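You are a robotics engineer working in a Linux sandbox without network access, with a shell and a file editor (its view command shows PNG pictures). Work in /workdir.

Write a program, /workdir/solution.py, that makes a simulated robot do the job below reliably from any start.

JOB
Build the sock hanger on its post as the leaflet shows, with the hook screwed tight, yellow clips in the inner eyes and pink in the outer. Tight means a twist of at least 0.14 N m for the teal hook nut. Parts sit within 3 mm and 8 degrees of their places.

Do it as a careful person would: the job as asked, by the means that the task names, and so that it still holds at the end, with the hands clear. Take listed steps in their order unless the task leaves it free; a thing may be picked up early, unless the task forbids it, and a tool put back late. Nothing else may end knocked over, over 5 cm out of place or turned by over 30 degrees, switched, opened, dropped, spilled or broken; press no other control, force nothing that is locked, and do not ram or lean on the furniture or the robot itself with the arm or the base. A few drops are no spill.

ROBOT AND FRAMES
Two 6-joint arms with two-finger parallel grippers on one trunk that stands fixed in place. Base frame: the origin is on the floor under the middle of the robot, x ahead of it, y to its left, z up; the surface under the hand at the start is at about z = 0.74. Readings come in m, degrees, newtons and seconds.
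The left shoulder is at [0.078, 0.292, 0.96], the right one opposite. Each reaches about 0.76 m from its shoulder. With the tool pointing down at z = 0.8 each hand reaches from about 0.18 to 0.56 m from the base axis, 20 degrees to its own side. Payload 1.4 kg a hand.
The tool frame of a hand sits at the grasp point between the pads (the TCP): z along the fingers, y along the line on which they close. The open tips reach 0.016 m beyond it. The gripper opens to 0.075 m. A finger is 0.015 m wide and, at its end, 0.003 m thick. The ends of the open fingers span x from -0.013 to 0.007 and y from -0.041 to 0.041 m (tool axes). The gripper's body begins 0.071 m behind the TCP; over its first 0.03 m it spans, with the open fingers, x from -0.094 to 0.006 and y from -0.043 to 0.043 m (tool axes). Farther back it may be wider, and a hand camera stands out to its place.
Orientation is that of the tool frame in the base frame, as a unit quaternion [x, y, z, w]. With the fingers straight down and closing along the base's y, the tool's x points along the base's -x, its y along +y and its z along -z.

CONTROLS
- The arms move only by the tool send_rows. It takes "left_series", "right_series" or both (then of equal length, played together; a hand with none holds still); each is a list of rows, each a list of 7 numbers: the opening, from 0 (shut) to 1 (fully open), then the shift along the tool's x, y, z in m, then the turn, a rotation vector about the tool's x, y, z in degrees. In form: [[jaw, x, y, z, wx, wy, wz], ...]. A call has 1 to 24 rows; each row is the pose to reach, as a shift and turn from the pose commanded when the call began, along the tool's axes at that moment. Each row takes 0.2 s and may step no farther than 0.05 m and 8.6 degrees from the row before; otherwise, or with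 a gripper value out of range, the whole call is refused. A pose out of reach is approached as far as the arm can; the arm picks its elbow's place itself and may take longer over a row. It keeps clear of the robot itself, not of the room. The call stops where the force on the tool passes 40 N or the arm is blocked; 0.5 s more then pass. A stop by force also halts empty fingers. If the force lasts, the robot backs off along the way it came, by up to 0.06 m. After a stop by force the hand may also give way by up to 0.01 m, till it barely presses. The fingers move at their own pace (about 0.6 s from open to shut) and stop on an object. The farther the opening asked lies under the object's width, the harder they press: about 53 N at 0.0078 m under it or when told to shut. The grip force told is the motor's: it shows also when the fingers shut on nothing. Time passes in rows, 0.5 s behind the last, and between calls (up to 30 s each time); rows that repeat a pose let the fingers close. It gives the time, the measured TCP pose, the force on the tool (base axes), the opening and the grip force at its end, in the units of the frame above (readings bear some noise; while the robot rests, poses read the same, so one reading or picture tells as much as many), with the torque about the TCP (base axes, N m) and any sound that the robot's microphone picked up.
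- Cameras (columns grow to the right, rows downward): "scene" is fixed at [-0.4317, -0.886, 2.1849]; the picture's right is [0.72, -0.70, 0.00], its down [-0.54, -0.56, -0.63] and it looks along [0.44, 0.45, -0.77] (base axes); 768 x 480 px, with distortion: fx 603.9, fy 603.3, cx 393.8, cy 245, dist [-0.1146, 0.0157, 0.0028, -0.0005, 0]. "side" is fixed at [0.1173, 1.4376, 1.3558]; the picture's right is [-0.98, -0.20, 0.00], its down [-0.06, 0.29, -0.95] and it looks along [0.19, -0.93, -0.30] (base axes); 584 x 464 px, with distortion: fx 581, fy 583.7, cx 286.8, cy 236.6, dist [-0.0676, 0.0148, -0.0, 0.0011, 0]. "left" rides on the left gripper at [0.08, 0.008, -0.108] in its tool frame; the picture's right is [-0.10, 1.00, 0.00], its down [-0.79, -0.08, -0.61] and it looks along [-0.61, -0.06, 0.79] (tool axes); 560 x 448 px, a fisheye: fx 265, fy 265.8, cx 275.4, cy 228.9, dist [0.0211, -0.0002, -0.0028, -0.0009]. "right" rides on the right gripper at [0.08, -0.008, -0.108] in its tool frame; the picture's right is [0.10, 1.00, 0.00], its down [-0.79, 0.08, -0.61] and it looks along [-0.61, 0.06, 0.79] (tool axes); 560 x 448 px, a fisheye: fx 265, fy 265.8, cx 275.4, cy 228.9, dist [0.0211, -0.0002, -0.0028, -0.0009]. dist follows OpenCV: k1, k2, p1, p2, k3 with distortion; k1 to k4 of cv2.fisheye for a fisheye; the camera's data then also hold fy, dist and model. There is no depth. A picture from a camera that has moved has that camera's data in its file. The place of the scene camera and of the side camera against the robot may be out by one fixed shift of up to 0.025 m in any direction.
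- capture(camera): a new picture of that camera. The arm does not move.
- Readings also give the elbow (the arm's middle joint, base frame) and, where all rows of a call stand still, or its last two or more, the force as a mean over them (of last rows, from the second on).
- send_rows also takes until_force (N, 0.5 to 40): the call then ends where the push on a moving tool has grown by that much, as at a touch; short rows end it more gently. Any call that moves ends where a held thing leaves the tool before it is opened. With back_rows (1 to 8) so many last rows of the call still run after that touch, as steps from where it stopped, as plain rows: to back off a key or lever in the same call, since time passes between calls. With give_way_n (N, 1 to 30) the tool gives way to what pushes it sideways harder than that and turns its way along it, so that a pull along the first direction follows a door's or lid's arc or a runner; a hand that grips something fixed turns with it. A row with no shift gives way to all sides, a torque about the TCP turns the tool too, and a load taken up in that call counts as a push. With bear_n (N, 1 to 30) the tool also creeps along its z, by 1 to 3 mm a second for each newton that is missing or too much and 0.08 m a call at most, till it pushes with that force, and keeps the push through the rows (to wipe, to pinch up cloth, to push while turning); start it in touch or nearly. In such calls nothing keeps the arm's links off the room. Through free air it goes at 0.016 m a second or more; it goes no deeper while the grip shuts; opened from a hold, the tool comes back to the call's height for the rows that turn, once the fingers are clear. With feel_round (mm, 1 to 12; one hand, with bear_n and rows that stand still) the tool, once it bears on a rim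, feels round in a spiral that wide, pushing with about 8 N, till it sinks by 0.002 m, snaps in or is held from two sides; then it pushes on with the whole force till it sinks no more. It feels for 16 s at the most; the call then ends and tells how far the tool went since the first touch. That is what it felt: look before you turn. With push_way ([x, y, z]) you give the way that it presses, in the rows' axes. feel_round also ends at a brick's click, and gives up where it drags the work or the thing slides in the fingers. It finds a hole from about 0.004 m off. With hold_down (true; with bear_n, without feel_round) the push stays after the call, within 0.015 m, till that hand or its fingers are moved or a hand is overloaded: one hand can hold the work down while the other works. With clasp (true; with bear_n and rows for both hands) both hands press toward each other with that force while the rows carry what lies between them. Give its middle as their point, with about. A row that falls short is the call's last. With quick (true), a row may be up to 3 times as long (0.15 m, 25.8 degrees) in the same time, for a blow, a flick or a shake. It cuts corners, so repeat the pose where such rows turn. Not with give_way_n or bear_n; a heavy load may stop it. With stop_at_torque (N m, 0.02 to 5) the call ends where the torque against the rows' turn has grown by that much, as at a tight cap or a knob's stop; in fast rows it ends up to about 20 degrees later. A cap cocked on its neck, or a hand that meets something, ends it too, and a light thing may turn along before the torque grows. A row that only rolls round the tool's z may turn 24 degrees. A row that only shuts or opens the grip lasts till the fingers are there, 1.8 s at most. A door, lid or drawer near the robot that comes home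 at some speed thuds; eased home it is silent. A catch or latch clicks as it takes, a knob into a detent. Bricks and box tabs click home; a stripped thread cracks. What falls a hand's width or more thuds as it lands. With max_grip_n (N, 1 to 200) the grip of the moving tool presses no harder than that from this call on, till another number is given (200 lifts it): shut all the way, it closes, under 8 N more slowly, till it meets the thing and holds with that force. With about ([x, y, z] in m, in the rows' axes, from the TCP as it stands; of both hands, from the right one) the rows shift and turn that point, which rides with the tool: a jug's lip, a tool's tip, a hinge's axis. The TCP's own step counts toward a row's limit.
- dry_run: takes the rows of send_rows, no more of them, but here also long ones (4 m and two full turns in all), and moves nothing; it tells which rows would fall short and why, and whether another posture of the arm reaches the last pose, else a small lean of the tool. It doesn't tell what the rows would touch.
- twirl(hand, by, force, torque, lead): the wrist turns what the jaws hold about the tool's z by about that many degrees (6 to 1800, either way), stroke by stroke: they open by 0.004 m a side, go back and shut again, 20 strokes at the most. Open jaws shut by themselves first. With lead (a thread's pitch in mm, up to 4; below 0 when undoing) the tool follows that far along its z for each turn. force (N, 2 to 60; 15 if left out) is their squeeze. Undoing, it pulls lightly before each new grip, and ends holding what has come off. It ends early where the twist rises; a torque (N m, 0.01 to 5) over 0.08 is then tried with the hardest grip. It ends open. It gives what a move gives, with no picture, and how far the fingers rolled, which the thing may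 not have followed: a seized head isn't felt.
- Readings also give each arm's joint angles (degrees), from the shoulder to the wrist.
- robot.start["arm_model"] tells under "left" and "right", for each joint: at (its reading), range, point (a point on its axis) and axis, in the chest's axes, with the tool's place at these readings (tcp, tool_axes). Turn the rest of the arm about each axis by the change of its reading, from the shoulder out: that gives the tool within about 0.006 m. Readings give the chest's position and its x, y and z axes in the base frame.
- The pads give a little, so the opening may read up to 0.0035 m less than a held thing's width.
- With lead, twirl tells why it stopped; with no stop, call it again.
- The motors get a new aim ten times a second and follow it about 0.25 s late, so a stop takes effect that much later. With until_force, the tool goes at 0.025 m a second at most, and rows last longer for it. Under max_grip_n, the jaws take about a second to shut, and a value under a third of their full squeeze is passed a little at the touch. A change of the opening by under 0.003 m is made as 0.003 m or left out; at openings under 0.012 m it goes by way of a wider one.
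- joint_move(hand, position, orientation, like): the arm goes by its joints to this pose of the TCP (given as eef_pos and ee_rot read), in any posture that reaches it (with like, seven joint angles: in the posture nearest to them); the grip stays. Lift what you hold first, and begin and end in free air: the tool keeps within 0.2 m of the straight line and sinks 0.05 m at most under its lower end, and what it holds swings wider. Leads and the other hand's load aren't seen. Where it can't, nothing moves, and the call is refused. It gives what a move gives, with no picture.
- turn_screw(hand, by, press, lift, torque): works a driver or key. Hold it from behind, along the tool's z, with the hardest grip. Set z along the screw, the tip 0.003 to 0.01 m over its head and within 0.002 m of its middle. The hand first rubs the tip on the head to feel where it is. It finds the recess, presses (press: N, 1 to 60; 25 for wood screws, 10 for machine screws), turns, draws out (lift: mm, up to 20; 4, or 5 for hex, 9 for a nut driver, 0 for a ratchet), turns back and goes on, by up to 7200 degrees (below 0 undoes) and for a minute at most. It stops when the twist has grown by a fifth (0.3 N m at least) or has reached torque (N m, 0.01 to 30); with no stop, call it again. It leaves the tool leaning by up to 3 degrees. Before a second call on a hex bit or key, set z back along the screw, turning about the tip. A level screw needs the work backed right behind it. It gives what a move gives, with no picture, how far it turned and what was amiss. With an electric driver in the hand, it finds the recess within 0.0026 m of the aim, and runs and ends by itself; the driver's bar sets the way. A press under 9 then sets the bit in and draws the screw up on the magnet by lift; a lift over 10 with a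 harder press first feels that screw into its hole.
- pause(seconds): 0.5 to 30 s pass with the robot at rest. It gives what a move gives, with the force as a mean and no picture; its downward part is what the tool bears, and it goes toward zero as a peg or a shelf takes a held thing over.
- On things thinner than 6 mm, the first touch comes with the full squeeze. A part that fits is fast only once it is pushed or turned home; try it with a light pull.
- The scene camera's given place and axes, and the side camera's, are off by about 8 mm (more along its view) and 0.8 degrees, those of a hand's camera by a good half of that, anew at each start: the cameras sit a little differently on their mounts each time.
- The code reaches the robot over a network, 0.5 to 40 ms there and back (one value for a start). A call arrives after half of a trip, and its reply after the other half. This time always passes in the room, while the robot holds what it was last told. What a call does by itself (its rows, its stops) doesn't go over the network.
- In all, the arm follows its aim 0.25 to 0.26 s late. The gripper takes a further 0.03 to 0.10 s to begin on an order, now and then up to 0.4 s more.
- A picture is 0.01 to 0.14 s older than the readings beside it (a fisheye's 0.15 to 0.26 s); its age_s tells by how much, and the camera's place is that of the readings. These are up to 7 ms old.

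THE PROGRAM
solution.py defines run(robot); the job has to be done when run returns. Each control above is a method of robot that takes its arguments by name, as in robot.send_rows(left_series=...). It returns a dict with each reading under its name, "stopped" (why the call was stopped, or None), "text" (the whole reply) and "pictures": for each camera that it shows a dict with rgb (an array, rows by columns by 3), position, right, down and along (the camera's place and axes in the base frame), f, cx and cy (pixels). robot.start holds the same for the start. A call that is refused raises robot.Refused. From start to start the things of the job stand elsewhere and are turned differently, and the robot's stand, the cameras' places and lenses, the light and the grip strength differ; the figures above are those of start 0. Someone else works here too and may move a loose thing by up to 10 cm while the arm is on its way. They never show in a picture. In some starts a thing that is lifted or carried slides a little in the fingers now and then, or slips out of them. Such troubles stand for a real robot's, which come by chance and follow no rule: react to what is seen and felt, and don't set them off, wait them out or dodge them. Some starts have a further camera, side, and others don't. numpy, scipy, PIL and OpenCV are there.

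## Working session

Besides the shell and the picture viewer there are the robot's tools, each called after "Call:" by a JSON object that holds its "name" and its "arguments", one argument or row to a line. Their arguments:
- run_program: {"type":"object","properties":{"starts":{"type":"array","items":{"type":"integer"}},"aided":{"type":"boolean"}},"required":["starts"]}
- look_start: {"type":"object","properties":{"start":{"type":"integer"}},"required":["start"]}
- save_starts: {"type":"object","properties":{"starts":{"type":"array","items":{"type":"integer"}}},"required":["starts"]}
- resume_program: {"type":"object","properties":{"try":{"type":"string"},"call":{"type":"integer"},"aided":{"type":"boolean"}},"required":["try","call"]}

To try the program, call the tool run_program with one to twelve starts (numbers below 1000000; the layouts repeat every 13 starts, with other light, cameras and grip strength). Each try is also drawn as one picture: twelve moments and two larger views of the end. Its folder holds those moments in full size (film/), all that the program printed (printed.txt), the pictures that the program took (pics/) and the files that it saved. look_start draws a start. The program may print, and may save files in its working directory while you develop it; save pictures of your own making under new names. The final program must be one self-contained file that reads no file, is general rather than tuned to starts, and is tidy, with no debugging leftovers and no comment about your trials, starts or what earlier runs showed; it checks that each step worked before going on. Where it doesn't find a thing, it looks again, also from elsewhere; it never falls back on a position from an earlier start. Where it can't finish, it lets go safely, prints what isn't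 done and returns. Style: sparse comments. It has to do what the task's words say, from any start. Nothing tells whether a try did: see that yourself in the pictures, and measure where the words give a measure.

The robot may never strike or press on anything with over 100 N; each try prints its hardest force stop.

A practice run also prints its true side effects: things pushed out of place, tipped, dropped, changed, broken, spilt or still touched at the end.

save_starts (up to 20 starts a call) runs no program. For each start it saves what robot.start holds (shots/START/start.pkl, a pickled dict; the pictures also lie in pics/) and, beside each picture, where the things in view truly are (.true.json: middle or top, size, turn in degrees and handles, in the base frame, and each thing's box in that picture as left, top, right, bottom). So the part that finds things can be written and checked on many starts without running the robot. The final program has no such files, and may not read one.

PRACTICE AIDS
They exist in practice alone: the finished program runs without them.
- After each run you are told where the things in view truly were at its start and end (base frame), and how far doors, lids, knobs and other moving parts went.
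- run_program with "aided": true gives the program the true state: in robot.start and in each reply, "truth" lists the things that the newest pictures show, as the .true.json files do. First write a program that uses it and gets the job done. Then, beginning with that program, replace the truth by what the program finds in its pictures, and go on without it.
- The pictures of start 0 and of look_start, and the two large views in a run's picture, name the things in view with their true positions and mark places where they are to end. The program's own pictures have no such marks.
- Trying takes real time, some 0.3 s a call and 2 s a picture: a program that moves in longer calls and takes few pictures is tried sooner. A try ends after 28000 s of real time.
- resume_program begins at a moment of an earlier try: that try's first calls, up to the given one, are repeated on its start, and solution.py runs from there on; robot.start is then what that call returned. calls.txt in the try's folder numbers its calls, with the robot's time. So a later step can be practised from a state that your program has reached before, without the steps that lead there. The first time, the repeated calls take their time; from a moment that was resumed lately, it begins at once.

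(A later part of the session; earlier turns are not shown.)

```bash
cd /workdir; ls; wc src/*; cat src/a_geom.py src/b_solids.py src/c_models.py
```

```text
ba.py
build.py
cal.pkl
dev.py
dims.json
dims.py
ed.py
final.py
finger.json
finger2.json
layouts
lg.sh
ml.sh
mock.py
mont.py
mounts.pkl
mv.py
pics
poses4.pkl
rl.sh
runs
shots
solution.py
src
start0
t1.py
t10.py
t11.py
t12.py
t13.py
t14.py
t15.py
t16.py
t17.py
t18.py
t19.py
t2.py
t20.py
t21.py
t22.py
t23.py
t24.py
t25.py
t26.py
t27.py
t28.py
t29.py
t3.py
t30.py
t31.py
t32.py
t33.py
t34.py
t35.py
t36.py
t37.py
t38.py
t39.py
t4.py
t40.py
t41.py
t42.py
t43.py
t44.py
t45.py
t46.py
t47.py
t48.py
t49.py
t5.py
t50.py
t51.py
t52.py
t53.py
t54.py
t55.py
t56.py
t5h.py
t6.py
t7.py
t8.py
t9.py
u.py
v
vc.py
vw.py
      0       0       0 src/__pycache__
    180     937    6737 src/a_geom.py
    162     945    7734 src/b_solids.py
    134    1024    7057 src/c_models.py
    263    1741   14083 src/d_view.py
     58     217    3541 src/dbg.py
    196    1091    9676 src/e_arm.py
    255    1610   13154 src/f_world.py
    459    3535   27796 src/g_plan.py
    146     723    6787 src/h_job.py
    167    1022    8576 src/i_skills.py
    236    1114   10296 src/j_build.py
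   2256   13959  115437 total
import contextlib
import itertools
import math
from collections import namedtuple

import cv2
import numpy as np
from scipy.linalg import block_diag
from scipy.ndimage import minimum_filter1d
from scipy.spatial import ConvexHull
from scipy.spatial.transform import Rotation

MM = 0.001
DEG = math.pi / 180
EX, EY, EZ = np.eye(3)
HANDS = ("left", "right")


# ---------------------------------------------------------------- frames

def unit(v):
    return v / np.maximum(np.linalg.norm(v, axis=-1, keepdims=True), 1e-12)


def rot(vector):
    return Rotation.from_rotvec(vector).as_matrix()


def rotvec(matrix):
    return Rotation.from_matrix(matrix).as_rotvec()


def frame(position=(0, 0, 0), rotation=np.eye(3)):
    position, rotation = np.asarray(position, float), np.asarray(rotation, float)
    T = np.zeros(np.broadcast_shapes(position.shape[:-1], rotation.shape[:-2]) + (4, 4))
    T[..., :3, :3], T[..., :3, 3], T[..., 3, 3] = rotation, position, 1
    return T


def skew(v):
    return np.array([[0, -v[2], v[1]], [v[2], 0, -v[0]], [-v[1], v[0], 0]])


def spin(axis, angle):
    angle, K = np.asarray(angle, float)[..., None, None], skew(axis)
    return frame(rotation=np.eye(3) + np.sin(angle) * K + (1 - np.cos(angle)) * (K @ K))


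def inv(T):
    back = np.swapaxes(T[..., :3, :3], -1, -2)
    return frame(-(back @ T[..., :3, 3:])[..., 0], back)


def apply(T, points):
    """Points moved by one pose, or by each of many."""
    shift = T[..., :3, 3]
    return np.asarray(points) @ np.swapaxes(T[..., :3, :3], -1, -2) + (shift if T.ndim == 2 else shift[..., None, :])


def nudged(T, step):
    """T shifted and turned about its own origin, along the outer axes."""
    return frame(T[..., :3, 3] + step[..., :3], rot(step[..., 3:]) @ T[..., :3, :3])


def gap(T, start):
    """The step for which nudged(start, step) is T."""
    return np.r_[T[:3, 3] - start[:3, 3], rotvec(T[:3, :3] @ start[:3, :3].T)]


def shifted(T, shift):
    return frame(T[..., :3, 3] + shift, T[..., :3, :3])


def lever(offset):
    """Turns a step about one point into the same step about a point that far from it."""
    return np.block([[np.eye(3), -skew(offset)], [np.zeros((3, 3)), np.eye(3)]])


def spread(shift, turn):
    """Covariance of a pose from its deviations in mm and degrees."""
    return np.diag(np.r_[np.ones(3) * shift * MM, np.ones(3) * turn * DEG] ** 2)


def along(axis, side=None):
    z = unit(np.asarray(axis, float))
    if side is None:
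        side = EX if abs(z[0]) < 0.9 else EY
    x = unit(side - z * (side @ z))
    return np.column_stack([x, np.cross(z, x), z])


def tool_pose(position, heading=0.0, pitch=0.0, roll=0.0):
    """Fingers down, camera behind; pitch swings the fingers toward the heading."""
    turn = spin(EZ, heading) @ spin(EY, math.pi - np.asarray(pitch)) @ spin(EX, roll)
    return frame(position, turn[..., :3, :3])


def wrap(angle):
    return (angle + math.pi) % (2 * math.pi) - math.pi


# ---------------------------------------------------------------- kinematics

SHOULDER = {"left": np.array([0.06, 0.3, 0.96]), "right": np.array([0.06, -0.3, 0.96])}
AXES = np.array([EZ, EY, EY, EY, EX, EZ])
LINKS = np.array([[0.02, 0, 0], [0, 0, 0.264], [-0.06, 0, 0.245], [0, 0, 0.074], [0, 0, 0],
                  [0.044, 0, 0.1663]])
LIMITS = np.radians([[-110, 110], [-60, 115], [21, 170], [-87, 87], [-85, 85], [-117, 117]])
TRUE_LIMITS = np.radians([[-120, 120], [-80, 118], [0, 175], [-91, 91], [-88, 88], [-119, 119]])


def chain(hand, q):
    """Frames at the six joints and at the TCP."""
    q = np.asarray(q)
    frames = [frame(SHOULDER[hand] + np.zeros(q.shape[:-1] + (3,)))]
    for i in range(6):
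        frames.append(frames[-1] @ spin(AXES[i], q[..., i]) @ frame(LINKS[i]))
    return frames


def forward(hand, q):
    return chain(hand, q)[-1]


def jacobian(hand, q):
    frames = chain(hand, q)
    axes = np.array([F[:3, :3] @ axis for F, axis in zip(frames, AXES)])
    levers = frames[-1][:3, 3] - np.array([F[:3, 3] for F in frames[:6]])
    return np.hstack([np.cross(axes, levers), axes]).T


def inverse(hand, T):
    """Joint angles for TCP poses; out of reach, the elbow comes out more than straight."""
    R = T[..., :3, :3]
    wrist = T[..., :3, 3] - R @ LINKS[5] - SHOULDER[hand]
    swing = np.arctan2(wrist[..., 1], wrist[..., 0])
    R = spin(EZ, -swing)[..., :3, :3] @ R
    pitch = np.arctan2(R[..., 0, 2], R[..., 2, 2]) % (2 * math.pi)
    out = np.hypot(wrist[..., 0], wrist[..., 1]) - LINKS[0, 0] - LINKS[3, 2] * np.sin(pitch)
    up = wrist[..., 2] - LINKS[3, 2] * np.cos(pitch)
    upper, fore = np.linalg.norm(LINKS[1:3], axis=1)
    cosine = (out ** 2 + up ** 2 - upper ** 2 - fore ** 2) / (2 * upper * fore)
    bend, beyond = np.arccos(np.clip(cosine, -1, 1)), np.arccosh(np.maximum(cosine, 1))
    lift = np.arctan2(out, up) - np.arctan2(fore * np.sin(bend), upper + fore * np.cos(bend))
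    elbow = bend + math.atan2(-LINKS[2, 0], LINKS[2, 2])
    return np.stack([swing, lift, elbow - beyond, pitch - lift - elbow, -np.arcsin(np.clip(R[..., 1, 2], -1, 1)),
                     np.arctan2(R[..., 1, 0], R[..., 1, 1])], axis=-1)


def slack(q, limits=LIMITS):
    """Angle left to the nearest joint limit."""
    return np.minimum(q - limits[:, 0], limits[:, 1] - q).min(axis=-1)


def trunk_room(tools):
    """Room between the hand and the robot's own stand and shoulders."""
    spheres = np.array([(-34, 25, -48, 36), (-34, -25, -48, 36), (94, 0, -123, 5), (8, 39, 8, 2), (8, -39, 8, 2)]) * MM
    x, y, z = np.moveaxis(apply(tools, spheres[:, :3]), -1, 0)
    stand = np.linalg.norm(np.maximum([x - 0.164, abs(y) - 0.435, z - 0.865], 0), axis=0)
    shoulder = np.linalg.norm([x - 0.06, abs(y) - 0.3, np.maximum(z - 0.975, 0)], axis=0) - 0.063
    return (np.minimum(stand, shoulder) - spheres[:, 3]).min(-1)


def weight_torques(hand, q):
    frames = chain(hand, q)
    origins = [F[:3, 3] for F in frames]
    masses = [(1, 1.3, (origins[1] + origins[2]) / 2), (2, 1.0, (origins[2] + origins[3]) / 2),
              (3, 0.45, origins[4]), (5, 0.9, apply(frames[6], [-0.044, 0, -0.1]))]
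    moments = [sum(mass * (centre - origins[j]) for link, mass, centre in masses if link >= j) for j in range(6)]
    return np.array([frames[j][:3, :3] @ AXES[j] @ skew(9.81 * EZ) @ moments[j] for j in range(6)])


def read_joints(reply, hand):
    """Joint angles, sharpened by the finer reading of the TCP."""
    q = np.radians(np.delete(reply[hand + "_joint angles"], 2)) - [0, 0, 0, 0, math.pi / 2, 0]
    if hand == "left":
        q *= [-1, 1, 1, 1, -1, -1]
    J = jacobian(hand, q)[:3]
    miss = reply[hand + "_eef_pos"] - forward(hand, q)[:3, 3]
    return q + J.T @ np.linalg.solve(J @ J.T + 0.1 ** 2 * np.eye(3), miss)
from a_geom import *


# ---------------------------------------------------------------- solids

ROOM, GREY, WOOD, WHITE, TEAL, YELLOW, PINK, BLACK, STEEL, RIM = range(10)
PLANES = 10


class Solid:
    """A convex hull or a tube, with samples of its edges: point, tangent and both faces' normals."""

    def __init__(self, colour, edges, centre, radius, planes=None, tube=None, place=np.eye(4)):
        self.colour, self.edges, self.centre, self.radius = colour, edges, centre, radius
        self.planes = np.zeros((PLANES, 4)) if planes is None else planes
        self.tube = np.zeros(3) if tube is None else tube
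        self.place, self.back = place, inv(place)

    def distance(self, points):
        if not self.tube[0]:
            return (points @ self.planes[:, :3].T + self.planes[:, 3]).max(1)
        local = apply(self.back, points)
        radius = np.hypot(local[:, 0], local[:, 1])
        out = np.maximum(radius - self.tube[0], self.tube[1] - radius if self.tube[1] else -1)
        up = abs(local[:, 2]) - self.tube[2]
        return np.where((out > 0) & (up > 0), np.hypot(out, up), np.maximum(out, up))


def fractions(count):
    return (np.arange(count) + 0.5) / count


def hull(colour, corners, step=4 * MM):
    corners = np.asarray(corners, float)
    shell = ConvexHull(corners)
    edges = []
    for i, j in zip(*np.nonzero(shell.neighbors > np.arange(len(shell.neighbors))[:, None])):
        first, second = shell.equations[i, :3], shell.equations[shell.neighbors[i, j], :3]
        if first @ second < 0.99999:
            a, b = corners[np.delete(shell.simplices[i], j)]
            for f in fractions(max(1, round(np.linalg.norm(b - a) / step))):
                edges.append([a + f * (b - a), unit(b - a), first, second])
    planes = np.unique(shell.equations.round(7) + 0.0, axis=0)
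    planes = planes[np.minimum(np.arange(PLANES), len(planes) - 1)]
    centre = (corners.min(0) + corners.max(0)) / 2
    return Solid(colour, np.array(edges), centre, np.linalg.norm(corners - centre, axis=1).max(), planes=planes)


def box(colour, xs, ys, zs, place=np.eye(4), step=4 * MM):
    return hull(colour, apply(place, np.array(list(itertools.product(xs, ys, zs))) * MM), step)


def tube(colour, start, end, radius, bore=0.0, rims=True):
    start, end, radius, bore = np.array(start) * MM, np.array(end) * MM, radius * MM, bore * MM
    half = np.linalg.norm(end - start) / 2
    place = frame((start + end) / 2, along(end - start))

    def spoke(angle):
        return np.array([math.cos(angle), math.sin(angle), 0])

    edges = []
    for r, out in ((radius, 1), (bore, -1)) if rims else ():
        for angle in 2 * math.pi * fractions(max(12, round(r * 2500))) if r else ():
            for z in (-1, 1):
                edges.append([r * spoke(angle) + z * half * EZ, spoke(angle + math.pi / 2), z * EZ, out * spoke(angle)])
    for angle in 2 * math.pi * fractions(36):
        for f in fractions(max(1, round(half / (1.5 * MM)))):
            edges.append([radius * spoke(angle) + (2 * f - 1) * half * EZ, EZ,
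                          spoke(angle - 5 * DEG), spoke(angle + 5 * DEG)])
    edges = np.array(edges) @ place[:3, :3].T
    edges[:, 0] += place[:3, 3]
    return Solid(colour, edges, place[:3, 3], math.hypot(radius, half), tube=np.array([radius, bore, half]), place=place)


def upright(colour, x, y, low, high, radius, bore=0.0):
    return tube(colour, (x, y, low), (x, y, high), radius, bore)


def within(points, low, high):
    found = np.nonzero((points[:, 1] > low[1]) & (points[:, 1] < high[1]))[0]
    rest = points[found]
    return found[(rest[:, 0] > low[0]) & (rest[:, 0] < high[0]) & (rest[:, 2] > low[2]) & (rest[:, 2] < high[2])]


def thinned(points, count):
    """So many of the points, spread as evenly as they can be."""
    chosen, room = [0], np.full(len(points), np.inf)
    while len(chosen) < count:
        room = np.minimum(room, np.linalg.norm(points - points[chosen[-1]], axis=1))
        chosen.append(room.argmax())
    return points[chosen]


class Shape:
    """Solids that make up one rigid thing."""

    def __init__(self, solids):
        self.solids = solids
        self.edges = np.concatenate([s.edges for s in solids])
        self.edge_colour = np.concatenate([np.full(len(s.edges), s.colour) for s in solids])
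        for name in ("colour", "centre", "radius", "planes", "tube", "place"):
            setattr(self, name, np.array([getattr(s, name) for s in solids]))
        self.bounds = np.array([[s.edges[:, 0].min(0), s.edges[:, 0].max(0)] for s in solids])
        self.low, self.high = self.bounds[:, 0].min(0), self.bounds[:, 1].max(0)

    def distance(self, points, far=15 * MM):
        """Signed distance of points from the shape, up to a limit."""
        result = np.full(len(points), far)
        near = within(points, self.low - far, self.high + far)
        for solid, (low, high) in zip(self.solids, self.bounds) if len(near) else ():
            close = near[within(points[near], low - far, high + far)]
            result[close] = np.minimum(result[close], solid.distance(points[close]))
        return result


class Scene:
    """Shapes at their poses, for casting rays."""

    def __init__(self, items):
        self.items = items
        self.owner = np.concatenate([np.full(len(shape.colour), i) for i, (shape, _) in enumerate(items)])
        self.centre = np.concatenate([apply(T, shape.centre) for shape, T in items])
        self.local = inv(np.concatenate([T @ shape.place for shape, T in items]))
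        for name in ("colour", "radius", "planes", "tube"):
            setattr(self, name, np.concatenate([getattr(shape, name) for shape, _ in items]))

    def cast(self, eye, rays):
        """For each ray: the distance, colour and item of the first hit."""
        offset = self.centre - eye
        reach = rays @ offset.T
        near = ((offset ** 2).sum(1) - reach ** 2 < self.radius ** 2) & (reach > -self.radius)
        ray, solid = np.nonzero(near)
        origin = (self.local[:, :3, :3] @ eye + self.local[:, :3, 3])[solid]
        way = np.einsum("nij,nj->ni", self.local[solid, :3, :3], rays[ray])
        is_tube = self.tube[solid, 0] > 0
        distance = np.empty(len(ray))
        distance[is_tube] = hit_tubes(origin[is_tube], way[is_tube], self.tube[solid[is_tube]])
        distance[~is_tube] = hit_hulls(origin[~is_tube], way[~is_tube], self.planes[solid[~is_tube]])
        depth, colour, owner = np.full(len(rays), np.inf), np.full(len(rays), ROOM), np.full(len(rays), -1)
        np.minimum.at(depth, ray, distance)
        first = np.isfinite(distance) & (distance == depth[ray])
        colour[ray[first]], owner[ray[first]] = self.colour[solid[first]], self.owner[solid[first]]
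        return depth, colour, owner


def hit_hulls(origin, way, planes):
    height = np.einsum("nkj,nj->nk", planes[..., :3], origin) + planes[..., 3]
    slope = np.einsum("nkj,nj->nk", planes[..., :3], way) + 1e-12
    t = -height / slope
    enter, leave = np.where(slope < 0, t, -np.inf).max(1), np.where(slope > 0, t, np.inf).min(1)
    return np.where((enter < leave) & (enter > 0), enter, np.inf)


def hit_tubes(origin, way, size):
    a = (way[:, :2] ** 2).sum(1) + 1e-12
    middle = -(origin[:, :2] * way[:, :2]).sum(1) / a
    miss = (origin[:, :2] ** 2).sum(1) - a * middle ** 2
    outer, inner = np.sqrt(np.maximum(size[:, :2].T ** 2 - miss, 0) / a)
    ends = (np.array([[-1], [1]]) * size[:, 2] - origin[:, 2]) / (way[:, 2] + 1e-12)
    enter, leave = np.maximum(middle - outer, ends.min(0)), np.minimum(middle + outer, ends.max(0))
    enter = np.where(abs(enter - middle) < inner, middle + inner, enter)
    return np.where((enter < leave) & (enter > 0), enter, np.inf)
from b_solids import *


# ---------------------------------------------------------------- the kit, in mm from the floor under the hub

TABLE_TOP, MAT_TOP, RAIL_TOP, DECK = 740, 749, 759, 817
SLOTS = np.radians([45, -45, 135, -135])
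RACKS, RACK_HOLES = (-95, 15), (-205, -259, -313, -367)
PEG, INNER_EYE, OUTER_EYE = 20.1, 54.6, 114.6
ARM_THICK, DISC_THICK = 10, 8
NUT_SEAT, THREAD, STUD_TOP = 835, 6.4, 847
RING, RING_HEIGHT = 19.9, 55.7
AIRER = -535 * MM


def board_shape():
    solids = [box(WOOD, (-170, 130), (-410, 410), (TABLE_TOP, MAT_TOP - 0.4), step=9 * MM),
              box(GREY, (-165, 125), (-405, 405), (MAT_TOP - 0.5, MAT_TOP), step=9 * MM),
              box(WOOD, (-20, 20), (-20, 20), (MAT_TOP, 811)),
              upright(WOOD, 65, 335, MAT_TOP, 760, 3.5), upright(WOOD, 65, 235, MAT_TOP, 765, 3.5),
              upright(WOOD, 65, 235, MAT_TOP, 757, 10)]
    solids += [box(WOOD, (99, 111), (-5, 5), (MAT_TOP, DECK), spin(EZ, angle)) for angle in SLOTS]
    solids += [box(WOOD, (x - 4, x + 4), (175, 395), (MAT_TOP, RAIL_TOP), step=6 * MM) for x in (-118, -28)]
    for x in RACKS:
        solids.append(box(WOOD, (x - 14, x + 14), (-397, -175), (DECK - 8, DECK), step=6 * MM))
        solids += [box(WOOD, (x - 14, x + 14), (y, y + 10), (MAT_TOP, DECK - 8)) for y in (-397, -185)]
    return Shape(solids)


def hub_shape():
    solids = [upright(WHITE, 0, 0, 811, DECK, 29), upright(STEEL, 0, 0, DECK, STUD_TOP, 4)]
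    solids += [upright(WHITE, PEG * math.cos(angle), PEG * math.sin(angle), DECK, 824, 2.7) for angle in SLOTS]
    wall = [(7.6, 7.6)] + [(29 * math.cos(a), 29 * math.sin(a)) for a in np.linspace(15.2, 74.8, 7) * DEG]
    wall = np.array([(x, y, z) for x, y in wall for z in (DECK, 826)]) * MM
    return Shape(solids + [hull(WHITE, apply(spin(EZ, angle), wall)) for angle in SLOTS])


def arm_shape():
    """The origin lies under the root hole, x runs to the eyes."""
    wide, high = (-7, 7), (0, ARM_THICK)
    return Shape([box(TEAL, (-7.5, -3.3), wide, high), upright(TEAL, 0, 0, *high, 5, 3.3),
                  box(TEAL, (-3.3, 3.3), (3.3, 7), high), box(TEAL, (-3.3, 3.3), (-7, -3.3), high),
                  box(TEAL, (3.3, INNER_EYE - 8.6), wide, high), upright(TEAL, INNER_EYE, 0, *high, 13, 8.6),
                  box(TEAL, (INNER_EYE + 8.6, OUTER_EYE - 8.6), wide, high), upright(TEAL, OUTER_EYE, 0, *high, 13, 8.6)])


def disc_shape():
    """Its rim may look lighter or darker than its face."""
    return Shape([upright(WHITE, 0, 0, DISC_THICK - 0.4, DISC_THICK, 28.5, 5), upright(RIM, 0, 0, 0, DISC_THICK - 0.4, 28.5, 5)])


def clip_shape(colour):
    """The origin lies under the head."""
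    def peg(*cuts):
        return hull(colour, np.array([(x * wide, y * 4, z) for wide, z in cuts for x in (-1, 1) for y in (-1, 1)]) * MM, 3 * MM)

    return Shape([upright(colour, 0, 0, 0, 12.2, 10.6), upright(colour, 0, 0, 12.2, 14, 9), upright(colour, 0, 0, -10.3, 0, 7.5),
                  upright(colour, 0, 0, -13.7, -10.3, 2), peg((6.4, -13.7), (4.5, -37.5)), peg((4.5, -37.5), (5.3, -49), (2.9, -60))])


def nut_shape():
    """The origin lies under the bore, the hook opens toward x."""
    bend = [(RING * math.cos(a), 0, RING_HEIGHT + RING * math.sin(a)) for a in np.linspace(218.5, -10, 13) * DEG]
    path = [(0, 0, 20), (0, 0, 29.8)] + bend
    return Shape([upright(TEAL, 0, 0, 0, 17.5, 13.8), upright(TEAL, 0, 0, 17.5, 20, 11.5)]
                 + [tube(TEAL, a, b, 3.5, rims=b is path[-1]) for a, b in zip(path, path[1:])])


# Cross-sections of a finger: z, x of its front edge, y of its pad at that edge and at the back, y of its outer face.
FINGER = np.array([(16, -3.9, 0.3, 0.25, 2.8), (8, -9.4, -0.1, 0.25, 4.25), (-2, -18.7, 0.2, 0.4, 5.95),
                   (-11, -26.3, 0.7, 0.9, 7.4), (-23, -40.4, 2.1, 1.6, 12.15), (-34, -67, 1.3, 2.3, 16.7),
                   (-44, -90, 0.3, 2.9, 20.8), (-56, -90, 3, 3.6, 25.35)])


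def finger_shape(side):
    cuts = [[(front, side * pad, z), (front, side * (pad + 2), z), (7.15 - z / 110, side * heel, z),
             (7.15 - z / 110, side * outer, z)] for z, front, pad, heel, outer in FINGER]
    return Shape([hull(BLACK, np.array(a + b) * MM, 2 * MM) for a, b in zip(cuts, cuts[1:])])


BOARD, HUB = board_shape(), hub_shape()
TABLE = Shape([box(WOOD, (-225, 420), (-515, 515), (700, TABLE_TOP), step=20 * MM)])
FIXED = [(BOARD, np.eye(4)), (HUB, np.eye(4)), (TABLE, np.eye(4))]
FINGERS = {side: finger_shape(side) for side in (1, -1)}
PALM = Shape([box(BLACK, (-94, 11), (-70, 70), (-200, -53), step=20 * MM)])


def gripper_items(tool, width):
    return [(shape, tool @ frame(side * width / 2 * EY)) for side, shape in FINGERS.items()] + [(PALM, tool)]


def placed(x, y, z, turn=0.0):
    return frame(np.array([x, y, z]) * MM) @ spin(EZ, turn)


def resting(height, tilt=0, roll=0):
    return placed(0, 0, height) @ spin(EX, tilt * DEG) @ spin(EZ, roll * DEG)


def turns(count):
    return spin(EZ, np.arange(count) * 2 * math.pi / count)


class Kind:
    """A sort of loose part: its shape, the ways it can lie, where it can be stowed, and the turns that don't change it."""

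    def __init__(self, name, count, shape, rests, stows, symmetries):
        self.name, self.count, self.shape, self.colour = name, count, shape, shape.colour[0]
        self.rests, self.stows, self.symmetries = np.array(rests), np.array(stows), np.array(symmetries)
        self.round = len(symmetries) > 2
        cloud = np.random.default_rng(0).uniform(shape.low, shape.high, (20000, 3))
        depth = -shape.distance(cloud)
        self.core, self.centre = thinned(cloud[depth > 1.2 * MM], 60), cloud[depth > 0].mean(0)
        edges = shape.edges[:, 0]
        self.skin = thinned(edges[shape.distance(edges) > -0.3 * MM], 220)


ARM = Kind("hanger arm", 4, arm_shape(), [resting(0)],
           [placed(x, y, RAIL_TOP, turn) for x, turn in ((-135, 0), (-11, math.pi)) for y in np.arange(199, 380, 28.5)],
           [np.eye(4), resting(ARM_THICK, 180)])
DISC = Kind("clamp disc", 1, disc_shape(), [resting(0)], [placed(65, 235, 757)], turns(24))
NUT = Kind("hook nut", 1, nut_shape(), [resting(0), resting(16.5, 102), resting(16.5, -102)],
           [placed(65, 335, MAT_TOP)], [np.eye(4)])
CLIPS = [Kind(f"{name} clip", 4, clip_shape(colour), [resting(10.2, 84), resting(10.2, 84, 90)],
              [placed(x, y, DECK, math.pi / 2) for x in RACKS for y in RACK_HOLES], turns(24))
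         for name, colour in (("yellow", YELLOW), ("pink", PINK))]
KINDS = [ARM, DISC, NUT] + CLIPS

ARM_PLACES = spin(EZ, SLOTS) @ placed(PEG, 0, DECK)
EYES = {CLIPS[0]: placed(INNER_EYE, 0, ARM_THICK), CLIPS[1]: placed(OUTER_EYE, 0, ARM_THICK)}
PLACES = {ARM: ARM_PLACES, DISC: placed(0, 0, DECK + ARM_THICK)[None], NUT: placed(0, 0, NUT_SEAT + THREAD)[None],
          **{kind: ARM_PLACES @ eye for kind, eye in EYES.items()}}
ENTRIES = {ARM: (9,), DISC: (20,), NUT: (STUD_TOP - NUT_SEAT - THREAD,), CLIPS[0]: (60, 46, 10), CLIPS[1]: (60, 46, 10)}
LOOKALIKES = {ARM: placed(INNER_EYE + OUTER_EYE, 0, 0, math.pi), NUT: spin(EZ, math.pi)}wc: src/__pycache__: Is a directory
```

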